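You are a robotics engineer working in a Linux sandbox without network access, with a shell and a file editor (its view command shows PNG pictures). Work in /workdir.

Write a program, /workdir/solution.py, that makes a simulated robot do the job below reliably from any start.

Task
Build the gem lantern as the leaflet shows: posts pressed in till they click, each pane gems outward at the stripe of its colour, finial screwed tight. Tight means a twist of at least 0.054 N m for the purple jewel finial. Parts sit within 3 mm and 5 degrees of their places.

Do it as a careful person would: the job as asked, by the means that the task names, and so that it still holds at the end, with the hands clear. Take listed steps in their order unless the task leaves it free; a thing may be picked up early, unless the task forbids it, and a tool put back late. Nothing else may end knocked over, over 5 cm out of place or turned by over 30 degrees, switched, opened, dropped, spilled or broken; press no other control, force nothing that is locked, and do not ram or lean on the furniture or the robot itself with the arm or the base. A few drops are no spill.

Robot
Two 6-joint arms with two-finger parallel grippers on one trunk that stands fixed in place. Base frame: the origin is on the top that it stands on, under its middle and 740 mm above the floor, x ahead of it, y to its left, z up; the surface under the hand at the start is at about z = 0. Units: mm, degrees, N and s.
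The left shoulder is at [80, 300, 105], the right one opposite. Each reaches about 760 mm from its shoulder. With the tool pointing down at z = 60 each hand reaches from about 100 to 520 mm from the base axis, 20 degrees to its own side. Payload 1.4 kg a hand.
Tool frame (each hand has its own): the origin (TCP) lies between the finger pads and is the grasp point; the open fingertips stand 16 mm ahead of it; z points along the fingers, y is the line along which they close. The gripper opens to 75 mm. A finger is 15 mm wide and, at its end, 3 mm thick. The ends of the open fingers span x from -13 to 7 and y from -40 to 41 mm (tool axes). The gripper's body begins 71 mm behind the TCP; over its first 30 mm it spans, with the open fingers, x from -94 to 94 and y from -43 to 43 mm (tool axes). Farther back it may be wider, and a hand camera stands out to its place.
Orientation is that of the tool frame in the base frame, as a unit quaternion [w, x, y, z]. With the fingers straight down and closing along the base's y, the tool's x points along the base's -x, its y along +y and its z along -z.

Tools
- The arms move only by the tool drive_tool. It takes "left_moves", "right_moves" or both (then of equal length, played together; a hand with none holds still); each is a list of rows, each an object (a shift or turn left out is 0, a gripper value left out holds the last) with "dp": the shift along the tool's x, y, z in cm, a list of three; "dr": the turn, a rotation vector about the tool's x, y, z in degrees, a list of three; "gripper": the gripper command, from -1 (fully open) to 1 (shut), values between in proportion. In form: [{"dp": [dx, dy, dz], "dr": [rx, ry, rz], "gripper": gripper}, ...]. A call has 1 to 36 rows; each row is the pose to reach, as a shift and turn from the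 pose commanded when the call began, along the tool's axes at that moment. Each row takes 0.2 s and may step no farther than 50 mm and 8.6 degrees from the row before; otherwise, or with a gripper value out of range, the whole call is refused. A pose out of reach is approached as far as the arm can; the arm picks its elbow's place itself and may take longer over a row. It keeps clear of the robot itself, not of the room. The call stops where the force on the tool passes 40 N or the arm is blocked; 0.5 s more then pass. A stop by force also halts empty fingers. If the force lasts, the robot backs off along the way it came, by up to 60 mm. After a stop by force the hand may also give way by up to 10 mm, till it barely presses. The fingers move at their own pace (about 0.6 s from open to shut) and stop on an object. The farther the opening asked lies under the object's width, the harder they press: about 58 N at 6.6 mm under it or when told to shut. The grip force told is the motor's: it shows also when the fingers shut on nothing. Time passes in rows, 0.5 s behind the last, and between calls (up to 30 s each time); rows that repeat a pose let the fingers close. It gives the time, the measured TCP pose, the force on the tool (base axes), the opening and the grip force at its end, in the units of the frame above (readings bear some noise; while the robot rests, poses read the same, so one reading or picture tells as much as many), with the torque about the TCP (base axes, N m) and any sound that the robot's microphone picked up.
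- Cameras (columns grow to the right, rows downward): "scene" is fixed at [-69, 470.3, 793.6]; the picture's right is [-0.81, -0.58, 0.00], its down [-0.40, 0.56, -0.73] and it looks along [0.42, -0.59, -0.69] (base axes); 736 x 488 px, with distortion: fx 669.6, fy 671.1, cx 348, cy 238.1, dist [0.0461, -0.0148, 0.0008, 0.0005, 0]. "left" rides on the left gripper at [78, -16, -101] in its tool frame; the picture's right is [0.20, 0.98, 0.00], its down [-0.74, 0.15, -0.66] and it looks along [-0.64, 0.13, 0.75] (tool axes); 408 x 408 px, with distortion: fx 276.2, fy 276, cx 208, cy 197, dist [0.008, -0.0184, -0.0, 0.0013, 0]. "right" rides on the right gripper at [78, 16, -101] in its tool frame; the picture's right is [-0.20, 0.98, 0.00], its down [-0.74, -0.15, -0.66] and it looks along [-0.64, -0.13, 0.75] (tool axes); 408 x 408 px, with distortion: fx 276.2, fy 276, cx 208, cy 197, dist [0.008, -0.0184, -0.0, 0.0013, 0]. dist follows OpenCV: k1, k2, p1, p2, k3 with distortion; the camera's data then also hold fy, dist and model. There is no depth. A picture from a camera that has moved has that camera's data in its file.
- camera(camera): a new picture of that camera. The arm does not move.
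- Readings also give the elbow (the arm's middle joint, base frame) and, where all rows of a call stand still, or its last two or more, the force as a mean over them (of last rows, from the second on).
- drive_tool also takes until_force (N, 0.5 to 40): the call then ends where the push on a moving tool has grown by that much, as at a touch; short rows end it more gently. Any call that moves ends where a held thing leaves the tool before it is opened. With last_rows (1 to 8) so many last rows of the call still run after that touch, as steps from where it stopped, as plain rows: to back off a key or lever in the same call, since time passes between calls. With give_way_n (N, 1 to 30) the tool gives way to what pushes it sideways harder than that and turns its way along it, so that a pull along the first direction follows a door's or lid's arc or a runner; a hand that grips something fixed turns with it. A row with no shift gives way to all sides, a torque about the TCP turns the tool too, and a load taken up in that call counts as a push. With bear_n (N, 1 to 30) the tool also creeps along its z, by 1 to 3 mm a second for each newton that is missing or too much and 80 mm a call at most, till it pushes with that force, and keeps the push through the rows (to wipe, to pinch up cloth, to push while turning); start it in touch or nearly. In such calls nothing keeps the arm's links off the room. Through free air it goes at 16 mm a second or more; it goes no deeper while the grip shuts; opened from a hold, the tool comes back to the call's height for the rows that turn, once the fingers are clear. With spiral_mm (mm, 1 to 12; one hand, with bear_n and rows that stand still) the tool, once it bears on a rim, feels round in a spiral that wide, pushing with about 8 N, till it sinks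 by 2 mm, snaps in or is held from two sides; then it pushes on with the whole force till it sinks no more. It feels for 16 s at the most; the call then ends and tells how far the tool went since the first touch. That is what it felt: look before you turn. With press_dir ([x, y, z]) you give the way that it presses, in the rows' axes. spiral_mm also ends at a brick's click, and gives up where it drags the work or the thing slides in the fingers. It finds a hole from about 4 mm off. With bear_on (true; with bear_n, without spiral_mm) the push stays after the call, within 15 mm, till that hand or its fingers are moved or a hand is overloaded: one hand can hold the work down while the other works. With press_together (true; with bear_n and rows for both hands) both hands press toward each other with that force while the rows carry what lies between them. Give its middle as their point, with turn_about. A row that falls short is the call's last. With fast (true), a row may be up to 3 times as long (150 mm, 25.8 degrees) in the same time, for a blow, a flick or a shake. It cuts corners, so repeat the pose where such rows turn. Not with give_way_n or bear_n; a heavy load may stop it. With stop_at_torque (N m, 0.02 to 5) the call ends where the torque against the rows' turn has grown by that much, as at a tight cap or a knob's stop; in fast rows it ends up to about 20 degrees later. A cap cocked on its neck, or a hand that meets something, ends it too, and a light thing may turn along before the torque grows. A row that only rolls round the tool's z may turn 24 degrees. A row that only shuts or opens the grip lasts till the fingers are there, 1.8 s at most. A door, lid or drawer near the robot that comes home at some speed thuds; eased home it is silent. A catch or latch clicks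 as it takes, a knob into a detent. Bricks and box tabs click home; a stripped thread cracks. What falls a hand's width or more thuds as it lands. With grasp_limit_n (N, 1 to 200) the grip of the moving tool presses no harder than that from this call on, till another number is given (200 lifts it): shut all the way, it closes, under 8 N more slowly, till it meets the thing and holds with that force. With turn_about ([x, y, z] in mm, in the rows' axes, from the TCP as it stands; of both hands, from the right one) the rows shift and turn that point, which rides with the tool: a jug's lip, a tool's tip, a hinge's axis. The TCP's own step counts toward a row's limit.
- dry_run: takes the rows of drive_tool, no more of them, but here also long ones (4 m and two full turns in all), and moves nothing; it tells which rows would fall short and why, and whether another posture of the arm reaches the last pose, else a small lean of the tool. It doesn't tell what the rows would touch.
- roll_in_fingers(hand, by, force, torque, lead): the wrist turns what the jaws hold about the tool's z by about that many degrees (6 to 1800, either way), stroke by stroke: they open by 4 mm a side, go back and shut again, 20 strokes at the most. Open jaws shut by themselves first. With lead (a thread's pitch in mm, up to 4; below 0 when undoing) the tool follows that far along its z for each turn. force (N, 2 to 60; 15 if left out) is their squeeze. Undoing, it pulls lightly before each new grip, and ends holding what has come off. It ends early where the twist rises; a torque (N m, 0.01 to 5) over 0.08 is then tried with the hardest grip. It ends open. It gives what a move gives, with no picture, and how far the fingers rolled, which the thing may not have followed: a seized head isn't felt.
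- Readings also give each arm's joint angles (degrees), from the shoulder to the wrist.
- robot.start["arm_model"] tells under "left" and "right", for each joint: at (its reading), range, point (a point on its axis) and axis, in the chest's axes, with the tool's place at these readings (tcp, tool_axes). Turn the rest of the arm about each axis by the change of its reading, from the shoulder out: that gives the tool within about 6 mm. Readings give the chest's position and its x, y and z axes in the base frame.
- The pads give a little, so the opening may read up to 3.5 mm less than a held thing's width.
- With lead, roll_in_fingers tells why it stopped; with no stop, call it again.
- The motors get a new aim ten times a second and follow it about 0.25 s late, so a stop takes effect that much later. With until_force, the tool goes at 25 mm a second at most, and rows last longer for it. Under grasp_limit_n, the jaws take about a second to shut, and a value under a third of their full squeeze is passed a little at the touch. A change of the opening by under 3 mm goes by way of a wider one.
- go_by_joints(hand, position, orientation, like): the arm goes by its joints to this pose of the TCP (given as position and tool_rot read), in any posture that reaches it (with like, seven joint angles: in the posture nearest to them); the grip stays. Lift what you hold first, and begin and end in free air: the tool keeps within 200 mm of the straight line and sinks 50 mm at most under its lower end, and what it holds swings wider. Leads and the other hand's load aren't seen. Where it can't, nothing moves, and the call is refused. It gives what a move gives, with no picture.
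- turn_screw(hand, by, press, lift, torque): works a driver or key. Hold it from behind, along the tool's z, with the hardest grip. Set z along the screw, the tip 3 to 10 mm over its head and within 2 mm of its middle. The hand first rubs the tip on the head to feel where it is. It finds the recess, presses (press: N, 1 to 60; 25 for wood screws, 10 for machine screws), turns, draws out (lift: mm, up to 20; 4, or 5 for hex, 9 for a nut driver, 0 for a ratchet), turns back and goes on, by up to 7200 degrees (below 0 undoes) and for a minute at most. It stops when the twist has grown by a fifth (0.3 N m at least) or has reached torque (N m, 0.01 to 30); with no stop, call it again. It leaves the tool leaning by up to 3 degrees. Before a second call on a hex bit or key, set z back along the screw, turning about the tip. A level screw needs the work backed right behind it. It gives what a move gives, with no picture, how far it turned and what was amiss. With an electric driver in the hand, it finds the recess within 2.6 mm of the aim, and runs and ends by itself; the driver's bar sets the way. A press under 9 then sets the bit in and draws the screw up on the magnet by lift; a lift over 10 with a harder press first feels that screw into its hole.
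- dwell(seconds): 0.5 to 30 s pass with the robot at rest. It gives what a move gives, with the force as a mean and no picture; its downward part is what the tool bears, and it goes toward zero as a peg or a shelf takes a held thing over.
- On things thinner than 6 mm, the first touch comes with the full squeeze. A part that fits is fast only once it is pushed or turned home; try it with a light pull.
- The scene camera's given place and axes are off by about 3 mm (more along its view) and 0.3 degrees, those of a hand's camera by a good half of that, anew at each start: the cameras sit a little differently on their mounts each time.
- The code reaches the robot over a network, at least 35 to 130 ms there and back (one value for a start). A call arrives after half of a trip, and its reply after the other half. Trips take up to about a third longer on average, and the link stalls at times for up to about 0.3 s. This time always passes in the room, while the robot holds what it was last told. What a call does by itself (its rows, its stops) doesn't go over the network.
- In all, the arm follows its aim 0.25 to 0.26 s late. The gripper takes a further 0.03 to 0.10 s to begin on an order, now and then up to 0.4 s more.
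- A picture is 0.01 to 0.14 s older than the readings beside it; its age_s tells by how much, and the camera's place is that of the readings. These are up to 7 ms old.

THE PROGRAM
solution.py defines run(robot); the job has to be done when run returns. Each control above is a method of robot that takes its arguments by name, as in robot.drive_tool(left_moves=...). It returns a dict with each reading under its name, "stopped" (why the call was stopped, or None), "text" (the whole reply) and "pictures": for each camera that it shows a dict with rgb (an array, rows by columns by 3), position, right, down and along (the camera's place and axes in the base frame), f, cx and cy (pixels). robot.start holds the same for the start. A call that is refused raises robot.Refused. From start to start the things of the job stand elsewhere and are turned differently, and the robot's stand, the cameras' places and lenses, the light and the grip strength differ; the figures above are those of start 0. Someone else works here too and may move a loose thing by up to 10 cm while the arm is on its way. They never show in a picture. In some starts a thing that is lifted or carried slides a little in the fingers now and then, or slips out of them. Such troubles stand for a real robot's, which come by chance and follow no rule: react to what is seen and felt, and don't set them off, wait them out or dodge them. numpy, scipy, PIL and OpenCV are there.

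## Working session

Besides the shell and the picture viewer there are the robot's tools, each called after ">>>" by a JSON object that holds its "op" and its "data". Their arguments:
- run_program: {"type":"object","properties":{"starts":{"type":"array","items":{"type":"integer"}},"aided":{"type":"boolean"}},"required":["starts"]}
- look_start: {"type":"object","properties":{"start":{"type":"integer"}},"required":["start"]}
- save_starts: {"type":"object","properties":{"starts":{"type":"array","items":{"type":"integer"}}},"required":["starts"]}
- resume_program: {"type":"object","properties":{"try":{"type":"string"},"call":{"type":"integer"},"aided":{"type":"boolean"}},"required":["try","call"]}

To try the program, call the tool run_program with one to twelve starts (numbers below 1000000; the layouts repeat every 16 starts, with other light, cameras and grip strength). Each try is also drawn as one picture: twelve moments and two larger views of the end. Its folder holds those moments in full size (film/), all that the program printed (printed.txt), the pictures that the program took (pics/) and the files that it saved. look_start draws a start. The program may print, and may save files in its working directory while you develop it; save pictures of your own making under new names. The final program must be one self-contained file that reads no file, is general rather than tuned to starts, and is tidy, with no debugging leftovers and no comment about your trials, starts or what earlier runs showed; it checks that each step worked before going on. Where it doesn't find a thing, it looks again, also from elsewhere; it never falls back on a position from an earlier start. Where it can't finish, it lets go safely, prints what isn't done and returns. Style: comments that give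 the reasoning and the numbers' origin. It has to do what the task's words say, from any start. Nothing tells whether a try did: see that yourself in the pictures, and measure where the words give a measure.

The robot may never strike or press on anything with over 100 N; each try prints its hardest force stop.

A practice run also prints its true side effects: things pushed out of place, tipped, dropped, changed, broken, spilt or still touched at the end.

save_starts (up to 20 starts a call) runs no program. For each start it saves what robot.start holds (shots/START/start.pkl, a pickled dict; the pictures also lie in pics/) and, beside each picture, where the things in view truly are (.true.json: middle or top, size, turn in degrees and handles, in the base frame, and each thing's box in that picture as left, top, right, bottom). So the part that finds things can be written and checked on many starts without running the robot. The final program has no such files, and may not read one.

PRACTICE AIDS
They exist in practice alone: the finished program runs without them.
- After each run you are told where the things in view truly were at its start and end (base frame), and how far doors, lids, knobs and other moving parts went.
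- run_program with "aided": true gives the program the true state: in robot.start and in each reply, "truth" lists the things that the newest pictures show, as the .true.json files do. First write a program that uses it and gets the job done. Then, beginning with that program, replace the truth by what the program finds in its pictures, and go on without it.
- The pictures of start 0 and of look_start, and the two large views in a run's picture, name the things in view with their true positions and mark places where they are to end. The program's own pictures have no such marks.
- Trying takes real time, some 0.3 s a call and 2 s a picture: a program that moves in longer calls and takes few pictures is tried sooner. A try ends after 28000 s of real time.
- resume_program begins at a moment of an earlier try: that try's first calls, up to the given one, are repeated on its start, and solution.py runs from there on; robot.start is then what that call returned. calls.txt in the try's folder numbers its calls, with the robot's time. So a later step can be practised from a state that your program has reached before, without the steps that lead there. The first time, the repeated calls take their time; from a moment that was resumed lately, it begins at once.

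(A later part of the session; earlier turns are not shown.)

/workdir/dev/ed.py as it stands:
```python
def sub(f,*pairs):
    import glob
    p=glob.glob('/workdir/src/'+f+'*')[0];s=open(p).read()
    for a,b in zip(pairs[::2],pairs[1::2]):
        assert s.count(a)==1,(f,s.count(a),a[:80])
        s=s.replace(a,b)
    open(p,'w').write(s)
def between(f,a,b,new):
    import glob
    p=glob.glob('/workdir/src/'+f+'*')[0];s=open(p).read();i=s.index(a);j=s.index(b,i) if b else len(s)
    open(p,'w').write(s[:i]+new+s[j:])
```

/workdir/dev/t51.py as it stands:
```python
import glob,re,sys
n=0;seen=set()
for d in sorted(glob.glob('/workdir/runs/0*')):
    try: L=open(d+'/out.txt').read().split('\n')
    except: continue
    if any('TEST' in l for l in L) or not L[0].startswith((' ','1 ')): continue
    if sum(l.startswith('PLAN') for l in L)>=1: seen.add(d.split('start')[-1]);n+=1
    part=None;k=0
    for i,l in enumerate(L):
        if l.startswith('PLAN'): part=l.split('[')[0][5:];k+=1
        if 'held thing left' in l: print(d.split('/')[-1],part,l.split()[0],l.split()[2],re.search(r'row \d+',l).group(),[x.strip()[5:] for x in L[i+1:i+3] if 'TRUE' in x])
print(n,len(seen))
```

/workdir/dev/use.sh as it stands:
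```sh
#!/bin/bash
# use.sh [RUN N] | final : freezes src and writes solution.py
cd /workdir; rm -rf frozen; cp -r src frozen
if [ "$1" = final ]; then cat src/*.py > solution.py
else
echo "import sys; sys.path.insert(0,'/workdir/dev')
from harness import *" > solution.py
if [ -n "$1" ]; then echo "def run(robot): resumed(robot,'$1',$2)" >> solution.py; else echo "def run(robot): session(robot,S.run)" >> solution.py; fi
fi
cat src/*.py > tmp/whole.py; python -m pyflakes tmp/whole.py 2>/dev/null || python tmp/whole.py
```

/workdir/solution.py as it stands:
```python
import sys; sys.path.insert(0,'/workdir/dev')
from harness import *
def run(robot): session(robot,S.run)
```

```bash
cd /workdir; cat src/70_find.py src/75_scout.py
```

```text
# ---------------------------------------------------------------- finding things

def grid(*axes):
    """All combinations of some lists of values, one flat array for each list."""
    return [values.ravel() for values in np.meshgrid(*axes, indexing="ij")]


def top_view(picture, camera, xs, ys, height):
    """The picture's log colours on a level plane, and where the picture covers that plane."""
    points = np.stack(np.broadcast_arrays(xs[:, None], ys[None, :], float(height)), -1)
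    local = carry(inv(camera), points)
    pixels = picture.pixel(local)
    return sample(picture.tone, pixels), picture.holds(pixels) & (local[..., 2] > 30), points


def plinth_in(picture, camera):
    """The plinth's pose in the camera's parent frame, from the pattern of its four stripes."""
    cell = 3.0
    xs, ys = np.arange(-400, 400, cell), np.arange(-800, 500, cell)
    tone, covered, _ = top_view(picture, camera, xs, ys, PLINTH_TOP)
    hue = tone[..., 1:] - cv2.blur(tone[..., 1:], (61, 61)) / 2
    maps = {}
    for colour in STRIPE_YAW:
        own = PAINT_TONE[PAINTS.index(colour), 1:] - [0.04, 0.1]
        likeness = np.clip(hue @ own / (own @ own) * 2 - 0.5, 0, 1) * (unit(hue) @ unit(own) > 0.85)
        maps[colour] = (likeness * covered).astype(np.float32)
    window = np.stack(np.meshgrid(*[np.arange(-30, 31) * cell] * 2, indexing="ij"), -1)
    best = (0.0, None)
    for yaw in range(0, 360, 6):
        total = 0
        for colour, side in STRIPE_YAW.items():
            u, v = np.moveaxis(np.abs(window @ yawed(yaw + side)[:2, :2] - [57, 0]), -1, 0)
            stripe, around = (u < 7) & (v < 30), (u < 16) & (v < 42)
            kernel = stripe / stripe.sum() - (around & ~stripe) / (around & ~stripe).sum()
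            total = total + np.maximum(cv2.filter2D(maps[colour], -1, kernel), 0)
        i, j = np.unravel_index(total.argmax(), total.shape)
        if total[i, j] > best[0]:
            best = total[i, j], shift(xs[i], ys[j], PLINTH_TOP) @ yawed(yaw)
    return best[1] if best[0] > 1.3 else None


# For each kind of part: the radius of the patch that it makes from above, and its attitudes at rest.
# Besides the plain ones, a candle rests on rim and flame, and a finial on its collar or crown.
PATCH = {"candle": 19, "post": 16, "pane": 38, "roof": 58, "finial": 11}
ATTITUDES = {"candle": [(0, [0]), (90, range(0, 360, 24)), (131, range(0, 360, 30))],
             "post": [(0, range(0, 90, 30)), (90, range(0, 360, 15))],
             "pane": [(90, range(0, 180, 15)), (-90, range(0, 180, 15))],
             "roof": [(0, range(0, 90, 15))],
             "finial": [(0, [0, 22]), (180, [0, 22]),
                        *((tilt, range(0, 360, 30)) for tilt in (72, 90, 131))]}


def ring_mean(values, weights, inner, outer):
    """The weighted mean between two radii round each cell, and the mean weight there."""
    span = np.arange(-int(outer), int(outer) + 1)
    radius = np.hypot(*np.meshgrid(span, span))
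    ring = ((radius >= inner) & (radius <= outer)).astype(np.float32)
    total, weight = (cv2.filter2D(image.astype(np.float32), -1, ring / ring.sum(),
                                  borderType=cv2.BORDER_CONSTANT) for image in (values * weights, weights))
    return total / np.maximum(weight, 0.01), weight


def patches_in(view, part):
    """Places where bare table, board or plinth should be, but something of a part's colour and size is.

    Only the table ahead of the robot is searched. The clearest patches come first.
    """
    picture, camera, scene = view
    cell = 3.0
    radius = PATCH[part.kind] / cell
    nearest = at(dict(scene)[STAND])[0]
    tone, covered, points = top_view(picture, camera, np.arange(nearest, 330, cell),
                                     np.arange(WALL_Y, BOARD_Y[1] + 35, cell), 25)
    expected = np.full(covered.shape, -1)
    expected[covered] = cast(scene, at(camera), points[covered] - at(camera))[1][:, 3]
    bare, odd, tint = np.zeros(covered.shape, bool), np.zeros_like(tone), np.zeros(3)
    for paint in map(PAINTS.index, ["room", "wood"] + ["black"] * bool(part.hint)):
        area = ndimage.binary_erosion(expected == paint)
        if area.sum() > 4 * np.pi * radius**2 + 500 and PAINTS[paint] != "black":
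            usual = np.median(tone[area], 0)
            odd[area], tint = tone[area] - usual, usual - PAINT_TONE[paint]
        else:
            odd[area] = tone[area] - tint - PAINT_TONE[paint]
        bare |= area
    # Shadows and grain are wider than the part, so a wide median takes them out.
    coarse = cv2.medianBlur(np.clip(odd * 100 + 128, 0, 255).astype(np.uint8), 2 * int(3 * radius) + 1)
    unusual = np.clip(norm((odd - (coarse - 128.0) / 100) / [0.09, 0.04, 0.045]) - 1, 0, 1)
    alike = 0
    for paint in {solid.paint for solid in part.shape.solids if solid.radius > 14}:
        leeway = 0.07 + 0.3 * norm(PAINT_TONE[paint, 1:])
        distance = norm((tone - tint - PAINT_TONE[paint]) / [0.45, leeway, leeway])
        alike = np.maximum(alike, np.clip(2.3 - distance, 0, 1))
    inside, seen = ring_mean(unusual * alike, bare, 0, radius)
    around, free = ring_mean(unusual * alike, bare, 1.6 * radius, 2.8 * radius)
    strength = (inside - 1.5 * around) * np.sqrt(np.maximum(seen, 0)) * (0.7 + 0.3 * free)
    patches = []
    while strength.max() > 0.22 and len(patches) < 6:
        patches.append(points[np.unravel_index(strength.argmax(), strength.shape)])
        strength[norm(points - patches[-1]) < 40 + PATCH[part.kind]] = 0
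    return patches


def over_board(points):
    """How far points lie inside the board's outline; negative outside."""
    x, y = points[..., 0], points[..., 1]
    return np.min([x - BOARD_X[0], BOARD_X[1] - x, y - BOARD_Y[0], BOARD_Y[1] - y], 0)


def resting(shape, pose):
    """The pose, raised or lowered until the shape touches the table or the board."""
    points = carry(pose, np.vstack([shape.point, shape.corners]))
    return shift(0, 0, (BOARD_TOP * (over_board(points) > 0) - points[:, 2]).max()) @ pose


def guesses_at(part, eye, patch):
    """Poses in which a part may rest so that its middle is seen in line with a patch."""

    def in_line(height):
        return eye + (patch - eye) * (eye[2] - height) / (eye - patch)[2]

    def off_centre(floor):
        return np.abs(in_line(floor + part.shape.bulk[2])[:2]).max()

    shape, guesses = part.shape, []
    inward = [over_board(patch + step) - over_board(patch) for step in np.eye(3)]
    on_edge = abs(over_board(patch)) < PATCH[part.kind] + 15
    floors = [0, BOARD_TOP] if on_edge else [BOARD_TOP * (over_board(patch) > 0)]
    if part.hint:  # what slips over the lantern stays on the plinth; the roof stays on the posts
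        lantern = PLINTH_TOP + POST_HEIGHT * (part.kind == "roof")
        floors = ([floor for floor in floors if off_centre(floor) > 66]
                  + [lantern] * bool(off_centre(lantern) < 80)) or floors
    for tilt, yaws in ATTITUDES[part.kind]:
        stances = [(np.eye(4), floor) for floor in floors]
        if on_edge and tilt == 0:
            # Half on the board and half on the table, it leans away from the board.
            lean = np.degrees(BOARD_TOP / (1.4 * PATCH[part.kind]))
            stances.append((turn(np.cross(inward, UP) * lean), 0))
        for (lean, floor), yaw in itertools.product(stances, yaws):
            pose = lean @ yawed(yaw) @ about(1, tilt) @ shift(-shape.bulk)
            guesses.append(shift(in_line(floor - carry(pose, shape.corners)[:, 2].min())) @ pose)
    return guesses


Fit = collections.namedtuple("Fit", "merit share pose spread")


def spread_of(*sigma):
    return np.diag(np.square(sigma, dtype=float) + 1e-6)


def fit(view, shape, pose, spread):
    """Fits a shape to one view, from a guess with some covariance (in mm and degrees)."""
    picture, camera, scene = view
    total = np.zeros(6)
    for step in range(3):
        edges = Edges(picture, camera, [(shape, pose), *scene], 0)
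        if edges.count < 8:
            return Fit(0, 0, pose, spread)
        move = edges.best_move(-total, spread, wide=step == 0)
        total += move
        pose = shift(move[:3]) @ pivot(edges.centre, turn(move[3:])) @ pose
    narrowed = inv(inv(spread) + edges.evidence(move, 0.6)[0])
    # An edge proves little where a known thing has one too.
    sides = np.vstack([edges.pixel - 2 * edges.across, edges.pixel + 2 * edges.across])
    before, after = np.split(cast(scene, at(camera), picture.rays(sides) @ camera[:3, :3].T)[1], 2)
    edges.vote[(before != after).any(1)] *= 0.1
    return Fit(edges.merit(move, move - total, spread), edges.share(move), pose, narrowed)


def ranked(fits):
    return sorted(fits, key=lambda one: -one.merit)


def fits_at(view, part, patch):
    """How well each attitude of a part explains a patch, the best first."""
    aside = 3 + PATCH[part.kind] / 4
    rise, lean = (4, 7) if part.hint else (1, 3)  # what has fallen may lean on something
    spread = spread_of(aside, aside, rise, lean, lean, 8)
    guesses = guesses_at(part, at(view.camera), patch)
    fits = ranked(fit(view, part.shape, guess, spread) for guess in guesses)
    if part.kind == "post":  # the patch may be anywhere along it
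        guesses = [fits[0].pose @ shift(0, 0, slide) @ pivot(POST.middle, about(0, flip))
                   for slide, flip in zip(*grid(range(-45, 46, 15), (0, 180)))]
        fits += [fit(view, POST, guess, spread) for guess in guesses]
    return ranked(fits)


def refit(view, shape, old):
    """Takes a fit on to another view, whose camera's place is about 1 mm off."""
    return fit(view, shape, old.pose, 2 * old.spread + spread_of(1, 1, 0.5, 1, 1, 1))


def face_hue(view, pose):
    """The colour of a pane's gems, as a direction, weighted by how much of them shows."""
    ys, zs = grid(np.linspace(-24, 24, 9), np.linspace(28, 90, 9))
    points = carry(pose, np.c_[np.full(len(ys), 3.0), ys, zs])
    pixels = view.picture.pixel(carry(inv(view.camera), points))
    eye = at(view.camera)
    shows = (cast(view.scene, eye, points - eye)[0] > 1) & view.picture.holds(pixels)
    hues = sample(view.picture.tone, pixels[None])[0, :, 1:] - PAINT_TONE[PAINTS.index("white"), 1:]
    return shows @ hues / len(shows)


DOUBTFUL, CLEAR = 7, 14  # merits: fits to grain, shadows or the leaflet's drawings reach about 8


class Scout:
    """Looks: gets its bearings, finds the parts and measures them from close by."""

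    def __init__(self, world, arms):
        self.world, self.arms = world, arms

    def viewpoint(self, hand, points, distance, swing, ignore=None):
        """The cost and the joint angles of a hand's best view of some points.

        The tool points at the first from about this distance, `swing` degrees round from the
        arm's side.
        """
        world = self.world
        toward = points[0] - at(world.links(hand)[0])
        yaws, pitches, extra = grid(np.arange(-90, 91, 15), np.arange(-30, 61, 10), (0, 40, 90, 150))
        poses = hold(points[0], np.degrees(np.arctan2(toward[1], toward[0])) + yaws, pitches)
        at(poses)[:] -= (distance + extra)[:, None] * poses[:, :3, 2]
        joints = world.joints_for(hand, poses)
        cost = np.abs(yaws - swing) / 30 + np.abs(pitches) / 25 + extra / 30
        # Parts that are not found yet stand up to 75 mm high.
        usable = np.flatnonzero((joint_room(joints) > 4) & (at(poses)[:, 2] > 100))
        if len(usable):
            gaps = Obstacles(world, hand, other_parked=True).hand_gaps(joints[usable], FULL_OPEN)
            usable = usable[gaps.min(1) > min(distance / 4, 39)]
        if not len(usable):
            return np.inf, None
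        others = [(part.shape, world.pose(part)) for part in world.known() if part is not ignore]
        for point in points:
            cost[usable] += 3 * (cast(others, point, at(poses[usable] @ world.mount[hand]) - point)[0] < 1)
        best = usable[cost[usable].argmin()]
        return cost[best], joints[best]

    def look_at(self, points, distance, swing=0, ignore=None, hands=HANDS):
        """A picture by the hand that gets the best view, or None if neither gets one."""
        options = {hand: self.viewpoint(hand, points, distance, swing, ignore) for hand in hands}
        ways = {hand: norm(points[0] - at(self.world.tool(hand))) for hand in hands}
        for hand in sorted(hands, key=lambda hand: options[hand][0] + ways[hand] / 400):
            if options[hand][1] is not None:
                self.arms[OTHER[hand]].park()
                path = self.arms[hand].route(options[hand][1], FULL_OPEN)
                if path is not None:
                    self.arms[hand].follow(path, FULL_OPEN)
                    return self.world.look(hand)
        return None

    def close_ups(self, part, pose):
        """Pictures from two or three sides of a place where a part may be."""
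        points = [carry(pose, part.shape.middle), carry(pose, [0, 0, 3])]
        for swing in (-45, 45, 0):
            picture = self.look_at(points, 90, swing, part)
            if picture:
                yield picture

    def sweep(self):
        """Pictures of the whole table, with the raised arms swung to ever other sides."""
        for heading in (ASIDE, 35, -75):
            for arm in self.arms.values():
                arm.park(heading)
            yield self.world.snap("scene")

    def survey(self, near):
        """Pictures by the hands of one stretch of the table after another."""
        xs, ys = grid((-170, 0, 170), range(-450, 401, 170))
        for point in sorted(np.c_[xs, ys, np.full(len(xs), 25.0)], key=lambda point: norm(point - near)):
            picture = self.look_at([point], 200)
            if picture:
                yield picture

    def lookouts(self):
        """A picture of the table by each hand, from high enough to be safe wherever the board is."""
        for hand, arm in self.arms.items():
            arm.follow(joint_path([TUCKED, LOOKOUT])[0])
            yield self.world.snap(hand)
            arm.follow(joint_path([LOOKOUT, TUCKED])[0])

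    def get_bearings(self):
        """Finds the board and what stands on it, and learns the errors of both arms there."""
        world = self.world
        self.expect_kit()
        found = self.find_board(Picture("scene", world.robot.start["pictures"]["scene"]))
        for hand, arm in self.arms.items():
            start = world.joints[hand]
            arm.follow(joint_path([start, raised(start, 20), TUCKED])[0], FULL_OPEN)
        if not found:
            # The hands look first: no arm may swing aside before the side wall's place is known.
            found = any(map(self.find_board, self.lookouts()))
            world.plinth_hidden = not any(map(self.find_board, self.sweep()))
            if world.plinth_hidden and not found:
                raise Stuck("the plinth is nowhere to be seen on its board")
        self.check_plinth()
        world.plinth.built = True
        # Until it is seen, the leaflet is taken to stand as near behind the board as it can.
        world.put(world.leaflet, shift(BOARD_X[1] + 20, 0, 0), np.zeros(6))
        views = [view for hand in HANDS for view in self.calibrate(hand)]
        hues = unit([sum(face_hue(view, pose) for view in views) for pose in HOLDERS])
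        self.fill_holders(max(itertools.permutations(STRIPE_YAW), key=lambda colours: np.sum(
            hues * unit([PAINT_TONE[PAINTS.index(colour + " gems"), 1:] for colour in colours]))))
        self.find_leaflet()

    def expect_kit(self):
        """Expects the parts for which the board has places; each is looked at before it is taken."""
        world = self.world
        world.put(world.plinth, shift(0, 0, PLINTH_TOP), [0.3, 0.3, 0, 0, 0, 0.1])
        for post, y in zip(world.posts, RACK_Y):
            world.put(post, shift(RACK_X, y, RACK_TOP), [0.7, 0.7, 0.1, 0.3, 0.3, 1.5])
        self.fill_holders(STRIPE_YAW)

    def fill_holders(self, colours):
        for colour, pose in zip(colours, HOLDERS):
            self.world.put(self.world.panes[colour], pose, [1, 1, 0.1, 0.1, 1.5, 0.7])

    def find_board(self, picture):
        """Tells whether a picture shows the plinth on its board, and places the robot by them."""
        world = self.world
        rough, before = plinth_in(picture, world.camera(picture)), world.belief()
        if rough is None:
            return False
        stand = world.pose(world.plinth) @ inv(rough) @ world.pose(world.stand)
        world.put(world.stand, stand, [20, 20, 0, 0, 0, 3])
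        if all((world.measure(picture, part) or 0) > 0.65 for part in (world.plinth, None)):
            return True
        world.return_to(before)
        return False

    def calibrate(self, hand):
        """Views of the plinth from several sides, and of the panes, teach the world an arm's errors.

        If the plinth was moved meanwhile, they have taught it wrong ones.
        """
        world = self.world
        panes = np.array([HOLDER_X, SIDE[hand] * 250, 60])
        for _ in range(3):
            before, middle, views = world.belief(), at(world.pose(world.plinth)), []
            for point, distance, swing in ((middle, 220, 0), (middle, 150, 50), (middle, 130, -50),
                                           (panes, 170, 0)):
                picture = self.look_at([point], distance, swing, world.plinth, [hand])
                views += [world.view(picture)] if picture else []
            self.arms[hand].park()
            views.append(world.view(world.look("scene")))
            if not world.plinth_gone and norm(at(world.pose(world.plinth)) - middle) < 3:
                return views
            world.return_to(before)
            self.check_plinth()
        raise Stuck(f"the {hand} hand's pictures don't agree with the scene's")

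    def find_leaflet(self):
        """The leaflet stands somewhere behind the board, within reach of the wrists."""
        best = Fit(DOUBTFUL, 0, self.world.pose(self.world.leaflet), None)
        self.world.forget(self.world.leaflet)
        for picture in self.sweep():
            view = self.world.view(picture)
            best = ranked([best, *(fit(view, LEAFLET, shift(x, y, 0), spread_of(15, 20, 0, 0, 0, 5))
                                   for x, y in zip(*grid((200, 255), range(-150, 151, 50))))])[0]
            if best.share > 0.65:
                break
        self.world.put(self.world.leaflet, best.pose, np.zeros(6))

    def check_plinth(self):
        """Makes sure where the plinth is; whatever stands on it goes along. Returns the picture."""
        world = self.world
        picture = world.look("scene")
        if not world.plinth_gone:
            return picture
        last = world.pose(world.plinth)
        for picture in self.survey(at(last)) if world.plinth_hidden else self.sweep():
            before, tries = world.belief(), []
            for x, y, yaw in zip(*grid(range(-100, 101, 25), range(-100, 101, 25), (0, -25, 25))):
                if np.hypot(x, y) < 115:
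                    world.put(world.plinth, shift(x, y, 0) @ last @ yawed(yaw), [10, 10, 1, 1, 1, 10])
                    tries.append((world.measure(picture, world.plinth) or 0, world.pose(world.plinth)))
                    world.return_to(before)
            share, pose = max(tries, key=lambda one: one[0])
            if share > 0.75:
                world.put(world.plinth, pose, [1.5, 1.5, 1, 1, 1, 1])
                world.plinth_gone = False
                return world.look("scene")
        raise Stuck("the plinth is nowhere to be seen")

    def check_loose_parts(self, needed):
        """Makes sure where the parts are that lie about: somebody may have moved one."""
        world = self.world
        picture = self.check_plinth()
        loose = [part for part in (world.roof, world.candle, world.finial)
                 if not part.built and not part.base]
        for part in loose:
            if part in world.known():
                share = world.track(picture, part)
                if share is not None and share < 0.4:
                    part.hint = spot_of(world, part)
                    world.forget(part)
        for part in dict.fromkeys([*loose, needed]):
            if part not in world.known():
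                self.find(part)
                part.hint = None

    def sightings_in(self, picture, part):
        """Fits that may be a part, the best first."""
        view = self.world.view(picture)
        fits = [fits_at(view, part, patch)[0] for patch in patches_in(view, part)]
        return ranked(one for one in fits if one.merit > DOUBTFUL and one.share > 0.62)

    def sightings(self, part, near):
        """Clear sightings in the scene's pictures, then doubtful ones, then those of the hands."""
        doubtful = []
        for picture in self.sweep():
            fits = self.sightings_in(picture, part)
            doubtful += fits
            yield from (one for one in fits if one.merit > CLEAR)
        yield from ranked(doubtful)
        for picture in self.survey(near):
            yield from self.sightings_in(picture, part)

    def find(self, part):
        """Searches for a part, at its hint first. Each place is examined twice at the most."""
        near = np.zeros(3)
        if part.hint:
            pose = self.world.place(part.hint)
            if self.confirm(part, pose, part.hint.base):
                return
            near = at(pose)
        tried = []
        for sighting in self.sightings(part, near):
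            place = carry(sighting.pose, part.shape.bulk)
            if sum(norm(place - old) < 25 for old in tried) < 1 + (sighting.merit > CLEAR):
                tried.append(place)
                if self.examine(part, sighting.pose):
                    return
        raise Stuck(f"the {part.name} is nowhere to be seen")

    def confirm(self, part, pose, base):
        """Tells whether a part is at about a pose after all, and believes so if it is."""
        world = self.world
        world.put(part, pose, [2, 2, 2, 2, 2, 5], base)
        shares = []
        for picture in self.close_ups(part, pose):
            shares += filter(None, [world.track(picture, part)])
            if len(shares) == 2 or min(shares, default=1) < 0.45:
                break
        if shares and np.mean(shares) > 0.66:
            return True
        world.forget(part)
        return False

    def examine(self, part, rough):
        """Works out from close by whether a part is there and how it lies; believes so if it is.

        A fit counts once another view bears it out. That one may show only half of the edges, as
        glossy faces take on the colour of what they mirror.
        """
        world = self.world
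        place, fits = carry(rough, part.shape.bulk), []
        for picture in self.close_ups(part, rough):
            view = world.view(picture)
            pairs = [(old, refit(view, part.shape, old)) for old in fits[:12]]
            if pairs:
                old, new = max(pairs, key=lambda pair: pair[0].merit + pair[1].merit)
                if old.merit + new.merit > 2 * CLEAR and all(
                        one.merit > DOUBTFUL and one.share > 0.5 for one in (old, new)):
                    world.put(part, new.pose, [1.5, 1.5, 1, 2, 2, 4])
                    return True
            patches = [patch for patch in patches_in(view, part) if 8 < norm((patch - place)[:2]) < 40]
            for patch in (place, *patches[:1]):
                fits = ranked(fits + fits_at(view, part, patch))
        return False
```

```bash
cd /workdir; cat src/80_plan.py src/90_screw.py src/95_run.py
```

```text
# ---------------------------------------------------------------- choosing hands and grasps

class Grip:
    """How a kind of part is held.

    `points` are places for the pads (forward, up; the best first), `yaws` suit its faces, `opening`
    is what the fingers come and go with, and `squeeze` is in N. Where the kit keeps the part upright
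    in a rack or holder, it stands `sunk` that deep.
    """

    def __init__(self, points, yaws, pitch, width, opening, squeeze, sunk=0):
        self.yaws, self.width, self.opening = np.array(yaws), width, opening
        self.squeeze, self.sunk = squeeze, sunk
        pitches = np.arange(-pitch, pitch + 1, 5)
        variants = np.vstack([hold([ahead, 0, up], 0, pitches) for ahead, up in points])
        self.grasps = yawed(self.yaws)[:, None] @ variants


ROUND, SQUARE = range(0, 360, 15), range(0, 360, 90)
JEWEL = 20.0  # height of the finial's widest part
GRIPS = {"candle": Grip([(0, 23)], ROUND, 120, 38, 54, 30),
         "post": Grip(itertools.product((0, -5, 5), (85, 55, 25)), SQUARE, 120, 18, 34, 200, TENON),
         "pane": Grip(itertools.product((0, -12, 12, -23), (64, 54, 44, 74, 84)), (-90, 90), 60, 3.5, 16,
                      200, HOLDER_TOP - BOARD_TOP),
         "roof": Grip([(0, 46)], SQUARE, 60, 28, 46, 200),
         "finial": Grip([(0, JEWEL), (-3, JEWEL), (3, JEWEL)], ROUND, 150, 25, 42, 20)}
# A place for a part: its pose relative to a base part, how far it goes down into something there,
# and by how many degrees the hand must be able to turn it clockwise.
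Spot = collections.namedtuple("Spot", "base pose depth twist", defaults=(0, 0))
Move = collections.namedtuple("Move", "cost hand grasp spot")
REGRASP = 3.0  # the cost of setting a part down and taking it anew


def spot_of(world, part):
    """The spot at which a part rests now."""
    pose = world.pose(part)
    depth = POST_HEIGHT if part.kind == "pane" and part.base else GRIPS[part.kind].sunk
    return Spot(part.base, inv(world.pose(part.base)) @ pose, depth if tilt_of(pose) < 30 else 0)


def lift_from(spot):
    """How far a part has to rise to be free; over the posts the arm has little height to spare."""
    return float(np.clip(spot.depth + 12, 28, POST_HEIGHT + 8))


def lifted(pose, height, lean=0.0):
    """A part's pose some way above its rest.

    An upright hand can't reach as high as a pane has to go. The 5 mm funnels let the pane lean as
    it enters; below them it may use only half of the grooves' 1.4 mm of play, or it would jam.
    """
    limit = np.degrees(np.arctan2(0.7, POST_HEIGHT - 5 - height)) * np.clip(height / 60, 0, 1)
    return shift(UP * height) @ pose @ about(1, np.clip(lean, -limit, limit))


def best_lean(world, hand, pose, lift, grasps):
    """For each grasp, the lean that serves best on the way up, and the joints' room with it."""
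    leans = np.array([0, -3, 3, -6, 6, -9, 9] if lift > 60 else [0])
    heights = (0, 76, 82, 88, lift) if lift > 60 else (0, lift)
    room = np.array([np.min([joint_room(world.joints_for(hand, lifted(pose, height, lean) @ grasps))
                             for height in heights], 0) for lean in leans])
    best = (np.minimum(room, 5).T - np.abs(leans) / 10).argmax(-1)
    return leans[best], np.choose(best, room)


def grasp_costs(world, part, spot):
    """How awkward each hand, yaw and variant is for a part at a spot; infinite where impossible."""
    grip = GRIPS[part.kind]
    pose, lift = world.place(spot), lift_from(spot)
    grasps = grip.grasps.reshape(-1, 4, 4)
    tools = pose @ grasps
    pads = carry(grasps, [[0, 0, PAD]])[:, 0]
    # The pads close about level, the tool points downward, and the part stays clear of the palm.
    sound = ((np.abs(tools[:, 2, 1]) < 0.4) & (tools[:, 2, 2] < -0.3)
             & (carry(inv(grasps), part.shape.corners)[..., 2].min(1) > -56))
    costs = np.full((len(HANDS), len(tools)), np.inf)
    for cost, hand in zip(costs, HANDS):
        lean, room = best_lean(world, hand, pose, lift, grasps)
        usable = np.flatnonzero(sound & (room > 1))
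        if len(usable):
            obstacles = Obstacles(world, hand, [part], other_parked=True)
            joints = [world.joints_for(hand, shift(UP * z) @ tools[usable]) for z in (0, min(lift, 35))]
            gap = np.min([obstacles.hand_gaps(rows, grip.opening) for rows in joints], (0, 2))
            awkward = (((180 - tilt_of(tools[usable])) / 45)**2 + 3 * np.abs(tools[usable, 2, 1])
                       + (lean[usable] / 10)**2 + np.maximum(60 - joints[0][:, 2], 0) / 60
                       + 2 / room[usable] + 2 / np.maximum(gap, 1) + norm(pads[usable] - pads[0]) / 100)
            cost[usable] = np.where(gap > 1.5, awkward, np.inf)
        for move in part.failed:
            if move.hand == hand:
                cost += 0.5 + 1.5 * (norm(rotvec(inv(move.grasp) @ grasps)) < 12)
    costs = costs.reshape(len(HANDS), len(grip.yaws), -1)
    steps = int(spot.twist * len(grip.yaws) / 360)
    return np.max([np.roll(costs, step, axis=1) for step in range(steps + 1)], 0)


def best_move(part, here, there, spot):
    """The best one grasp for both ends of a move, given the costs at each of them."""
    grip = GRIPS[part.kind]
    total = here[:, :, None] + there[:, None]
    if part.kind == "pane":  # all other parts look the same from each of their yaws
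        total[:, ~np.eye(len(grip.yaws), dtype=bool)] = np.inf
    hand, first, second, variant = np.unravel_index(total.argmin(), total.shape)
    return Move(total.min(), HANDS[hand], grip.grasps[first, variant],
                spot._replace(pose=spot.pose @ yawed(grip.yaws[second] - grip.yaws[first])))


def slot(world, colour):
    """A pane's place between two posts, gems outward."""
    return Spot(world.plinth, yawed(STRIPE_YAW[colour]) @ shift(SOCKET, 0, 0), POST_HEIGHT)


def stops_for(world, part):
    """Spots where a part can be set down, to be taken anew by another hand or grasp."""
    others = [other for other in world.known() if other is not part]
    if part.kind == "pane":
        spots = [slot(world, colour) for colour in STRIPE_YAW if all(post.built for post in world.posts)]
        spots += [Spot(None, shift(at(holder)), GRIPS["pane"].sunk) for holder in HOLDERS]
        return [spot._replace(pose=spot.pose @ yawed(facing)) for spot in spots for facing in (0, 180)
                if all(norm(at(world.pose(other)) - at(world.place(spot))) > 20
                       for other in others)]
    taken = np.vstack([BOARD.point[BOARD.solid > 0],
                       *(carry(world.pose(other), other.shape.point) for other in others)])
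    places = np.stack(grid(np.arange(-200, 130, 20), np.arange(-360, 361, 20), [0]), 1)
    size = {"roof": 90, "post": 56}.get(part.kind, 35)
    room = np.array([norm((taken - place)[:, :2]).min() for place in places]) - size
    room[(np.abs(over_board(places)) < size) | (norm(places - at(world.pose(world.plinth))) < 100)] = -999
    attitudes = [] if part.kind == "post" else [np.eye(4)]
    # So close to the table a hand can tip a part by only 60 degrees; let go at 120, it lies down.
    tilt = tilt_of(world.pose(part))
    attitudes += [yawed(yaw) @ about(1, lying) @ shift(-part.shape.bulk)
                  for lying, least in ((90, 45), (120, 150)) if tilt > least for yaw in range(0, 360, 60)]
    spots = []
    # About 330 mm ahead of the robot, a hand can take most attitudes.
    for handy in carry(world.pose(world.stand), [[330, y, 0] for y in (0, -200, 200)]):
        merit = np.minimum(room, 60) - norm(places - handy) / 5 - 999 * (room < 8)
        best = merit.argmax()
        spots += [Spot(None, resting(part.shape, shift(places[best]) @ attitude))
                  for attitude in attitudes if room[best] >= 8]
        room[norm(places - places[best]) < 60] = -999
    return spots


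def plan(world, part, goal):
    """The cheapest chain of moves that takes a part to a goal; empty if there is none."""
    spots = [goal, spot_of(world, part), *stops_for(world, part)]

    @functools.cache
    def costs_at(k):
        return grasp_costs(world, part, spots[k])

    order = itertools.count()
    queue = [(0.0, next(order), 1, [])]
    done = set()
    while queue:
        total, _, here, moves = heapq.heappop(queue)
        if here == 0:
            return moves
        if here in done:
            continue
        done.add(here)
        for k in sorted(set(range(len(spots))) - done):
            move = best_move(part, costs_at(here), costs_at(k), spots[k])
            if np.isfinite(move.cost):
                cost = total + move.cost + REGRASP * (k > 0)
                heapq.heappush(queue, (cost, next(order), k, moves + [move]))
            if k == 0 and move.cost < REGRASP + 1:
                break
    return []


# ---------------------------------------------------------------- screwing the finial down

class Screw:
    """Turns the finial clockwise, stroke by stroke, about the stud.

    No upright hand reaches that high, so the leaning hand goes round the stud as a whole.
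    """

    STEP = 7.5  # degrees a row
    # With a squeeze of 20 N the pads slip at about 0.25 N m, well before the lantern would turn.
    # The twist readings scatter by 0.025 N m, so twice the 0.054 N m that is asked has to show.
    SQUEEZE, TIGHT = 20, 0.11

    def __init__(self, world, arms):
        self.world, self.finial = world, world.finial
        _, hand, self.pitch, self.yaws = max(self.strokes(), key=lambda stroke: stroke[0],
                                             default=(0, None, 0, []))
        if len(self.yaws) < 5:
            raise Stuck("neither hand can turn the finial")
        self.arm = arms[hand]
        arms[OTHER[hand]].park()

    def seat(self):
        return self.world.pose(self.world.roof) @ shift(0, 0, KNOB_TOP)

    def gap(self):
        """How far the finial still stands above the roof's knob."""
        return at(self.world.pose(self.finial))[2] - at(self.seat())[2]

    def tools(self, yaws, pitch, gap):
        return hold(at(self.seat()) + UP * (JEWEL + gap), np.asarray(yaws), pitch)

    def strokes(self):
        """For each hand and pitch, runs of yaws that are in reach and clear, each with its merit."""
        world = self.world
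        for hand, pitch in itertools.product(HANDS, range(0, 61, 5)):
            toward = at(self.seat()) - at(world.links(hand)[0])
            swings = np.arange(105, -106, -self.STEP)
            yaws = np.degrees(np.arctan2(toward[1], toward[0])) + swings
            low, high = (world.joints_for(hand, self.tools(yaws, pitch, gap)) for gap in (0, THREAD + 4))
            clear = np.minimum(joint_room(low), joint_room(high)) > 3
            if clear.any():
                obstacles = Obstacles(world, hand, [self.finial], other_parked=True)
                clear[clear] = obstacles.hand_gaps(low[clear], GRIPS["finial"].opening).min(1) > 3
            for first, count in itertools.product(range(len(yaws)), range(5, 18, 2)):
                run = slice(first, first + count)
                if clear[run].sum() == count:
                    yield count - pitch / 5 - abs(swings[run].mean()) / 30, hand, pitch, yaws[run]

    def aims(self, yaws, push=0.0):
        tools = self.tools(yaws, self.pitch, np.clip(self.gap(), 0, THREAD))
        return [self.arm.aim_for(tool, -push * UP, at(self.seat())) for tool in tools]

    def sight(self):
        share = self.world.track(self.world.look(self.arm.hand), self.finial)
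        off = norm((at(self.world.pose(self.finial)) - at(self.seat()))[:2])
        if (share is not None and share < 0.4) or off > 4:
            raise Lost(self.finial)

    def take(self):
        self.arm.grip(0, self.SQUEEZE, touching=True, rows=1)

    def go_back(self):
        """Opens the fingers and returns to the stroke's start; notes how far the finial was turned."""
        world, arm = self.world, self.arm
        turned = max(wrap(self.yaws[0] - yaw_of(arm.pose() @ about(1, self.pitch - 180.0))), 0)
        aims = self.aims(np.linspace(self.yaws[0] - turned, self.yaws[0], int(turned / self.STEP) + 2))
        arm.drive([arm.aim] + arm.rows_to(aims[0], 6) + aims[1:] + aims[-1:] * 2, 36, touching=True)
        arm.relax()
        gap = max(self.gap() - THREAD_PITCH * turned / 360, 0)
        yaw = yaw_of(inv(self.seat()) @ world.pose(self.finial)) - turned
        pose = lifted(self.seat() @ yawed(yaw), gap)
        world.put(self.finial, pose, [0.3, 0.3, 0.5, 0.5, 0.5, 10], world.roof)

    def stroke(self):
        """One stroke; tells whether it met resistance. A light push keeps the roof from lifting."""
        self.take()
        aims = self.aims(self.yaws, 2.5)
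        stopped = self.arm.drive(self.arm.rows_to(aims[0], 6) + aims[1:] + aims[-1:], touching=True,
                                 stop_at_torque=0.13)
        resisted = bool(stopped) or self.twist() > 0.15
        if self.arm.width() < GRIPS["finial"].width - 6:
            raise Lost(self.finial)
        self.go_back()
        return resisted

    def twist(self):
        return self.world.reply[self.arm.hand + "_ft_torque"][2]

    def twists(self, span):
        """Turns on in small steps and yields the twist at each, as a mean of several readings."""
        for aim in self.aims(self.yaws[0] - np.arange(5, span + 1, 5), 2.5 if self.arm.width() < 30 else 0):
            readings = []
            for _ in range(4):
                self.arm.drive(self.arm.rows_to(aim, 6), touching=True)
                readings.append(self.twist())
            yield np.mean(readings)

    def holding_twist(self):
        """The twist that the finial bears, beyond what the same turn reads with open fingers."""
        idle = np.mean(list(self.twists(15)))
        self.go_back()
        self.take()
        twists = [0.0]
        for twist in self.twists(min(self.yaws[0] - self.yaws[-1], 45)):
            twists.append(twist - idle)
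            if min(twists[-2:]) > self.TIGHT:
                break
        self.go_back()
        return min(twists[-2:])

    def run(self):
        """Returns the twist that the finial was seen to bear."""
        world, arm = self.world, self.arm
        arm.travel(arm.reachable(self.tools(self.yaws[0], self.pitch, 36)), GRIPS["finial"].opening)
        try:
            self.sight()
            arm.line(self.tools(self.yaws[0], self.pitch, self.gap()), 10)
            span = self.yaws[0] - self.yaws[-1]
            stalls = 0
            for count in range(int(2 * 360 * THREAD / THREAD_PITCH / span)):
                if count % 3 == 0:
                    self.sight()
                stalls = stalls + 1 if self.stroke() else 0
                # While a gap still shows, a single stop is only the friction in the wrist.
                if stalls >= (1 if self.gap() < 1.5 else 3) or (self.gap() < 0.3 and count % 3 == 2):
                    twist = self.holding_twist()
                    if twist > self.TIGHT:
                        return twist
            raise Stuck("the finial doesn't get tight")
        except Lost:
            self.finial.hint = spot_of(world, self.finial)
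            world.forget(self.finial)
            raise
        finally:
            arm.grip(GRIPS["finial"].opening, touching=True)
            arm.relax()
            arm.line(arm.reachable(shift(UP * 36) @ arm.pose()), 10)


# ---------------------------------------------------------------- the job

class Builder:
    """Takes the leaflet's steps in their order."""

    def __init__(self, robot):
        self.world = World(robot)
        self.arms = {hand: Arm(self.world, hand) for hand in HANDS}
        self.scout = Scout(self.world, self.arms)

    def build(self):
        world = self.world
        if not world.plinth.built:
            self.scout.get_bearings()
        self.install(world.candle, Spot(world.plinth, shift(0, 0, -RECESS_DEPTH), RECESS_DEPTH))
        # The sockets farthest from the rack come first, so that no post is carried over another.
        for post, quarter in zip(world.posts, (3, 2, 0, 1)):
            self.install(post, Spot(world.plinth, QUARTERS[quarter] @ shift(SOCKET, SOCKET, 0), TENON))
        # Within a step the order is free; it decides which slots and holders a pane can rest in.
        for step in (("yellow", "blue"), ("red", "green")):
            for colour in min(itertools.permutations(step), key=self.effort):
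                self.install(world.panes[colour], slot(world, colour))
        on_posts = Spot(world.plinth, shift(0, 0, POST_HEIGHT - TRAY_DEPTH), TRAY_DEPTH)
        self.install(world.roof, on_posts)
        self.install(world.finial, Spot(world.roof, shift(0, 0, KNOB_TOP), STUD, 60))
        world.roof.built = False  # it lies loose, so screwing may have shifted it
        self.install(world.roof, on_posts)

    def effort(self, colours):
        """The cost of putting two panes in, one after the other."""
        world = self.world
        first, second = (world.panes[colour] for colour in colours)
        goal, kept = slot(world, colours[0]), (first.base, first.anchor)
        plans = [plan(world, first, goal)]
        first.base, first.anchor = goal.base, goal.pose
        plans.append(plan(world, second, slot(world, colours[1])))
        first.base, first.anchor = kept
        return sum(sum(move.cost + REGRASP for move in moves) or 99 for moves in plans)

    def install(self, part, goal):
        """Gets a part into its place, starting anew from wherever it is after each mishap."""
        failures = 0
        for _ in range(14):
            if part.built:
                return
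            try:
                self.scout.check_loose_parts(part)
                part.built = self.advance(part, goal)
            except Lost as lost:
                print(f"{lost}; looking for it".capitalize())
            except Stuck as stuck:
                print(str(stuck).capitalize())
                failures += 1
                if failures == 4:
                    raise
        raise Stuck(f"the {part.name} doesn't stay in its place")

    def advance(self, part, goal):
        """Makes a part's next move; tells whether that finished it."""
        world = self.world
        lies_loose = part.kind not in ("post", "finial")
        if lies_loose and misfit(world, part, goal) < 3 and self.check_seat(part, goal):
            return True
        if not (part.fast and part.base):
            moves = plan(world, part, goal)
            if not moves:
                raise Stuck(f"neither hand can take the {part.name} to its place")
            part.fast = False
            try:
                self.arms[OTHER[moves[0].hand]].park()
                Transfer(world, self.arms[moves[0].hand], part, moves[0]).run()
            except Stuck:
                part.failed.append(moves[0])
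                raise
            if len(moves) > 1:
                return False
        if part.kind == "finial":
            print(f"The finial bears a twist of {Screw(world, self.arms).run():.2f} N m")
        return part.kind == "post" or self.check_seat(part, goal)

    def check_seat(self, part, goal):
        """Whether a part sits in its place. One view may mislead, so a no gets two more."""
        world = self.world
        pose, seen = world.place(goal), spot_of(world, part)
        if misfit(world, part, goal) > 1 and not self.scout.confirm(part, pose, goal.base):
            part.hint = seen
            raise Lost(part)
        return misfit(world, part, goal) <= 1

    def stand_clear(self):
        for arm in self.arms.values():
            try:
                arm.park()
            except Stuck as stuck:
                print(str(stuck).capitalize())


def run(robot):
    builder = Builder(robot)
    try:
        builder.build()
    except Stuck as stuck:
        print(f"Gave up: {stuck}")
    builder.stand_clear()
    missing = [part.name for part in builder.world.kit if not part.built]
    print("Not done: " + ", ".join(missing) if missing else "Done: the lantern is built")
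```

```bash
cd /workdir/dev; python - <<'E'
from ed import sub
sub('00','''"""Builds the gem lantern."""
''','''"""Builds the gem lantern: candle, four posts, four panes, roof and finial, in the leaflet's order.

The arms' readings are degrees off, while the parts fit to half a millimetre. So the edges of the
kit's shapes are matched to every picture, and one filter (World) learns from these matches both
the arms' errors and the parts' places. Scout finds things, plan chooses hands and grasps, Transfer
and Screw do the handling, and Builder checks each step and begins it anew after a mishap.
"""
''')
E
cd ..; dev/use.sh; python dev/t51.py 2>&1 | tail -30
```

```text
018_start11 roof  305 hover>travel>follow row 8 ['black lantern roof [ 193. -254.   38.] 166.0 5']
025_start70 post 2  102 seat_post>hover>travel>follow row 13 []
027_start100 finial  343 seat_finial>hover>travel>follow row 11 ['purple jewel finial [ -26. -280.   25.] 175.0 0']
027_start99 post 3  205 put_back>hover>travel>follow row 13 []
028_start48 roof  324 hover>travel>follow row 8 ['black lantern roof [ -72. -233.   40.] -38.0 0']
035_start291 yellow pane  280 seat_pane>hover>travel>follow row 11 ['yellow gem pane [ 30. 210.  11.] -67.0 90']
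037_start129 finial  352 seat_finial>hover>travel>follow row 13 ['purple jewel finial [  45. -208.   25.] 100.0 0']
93 86
```

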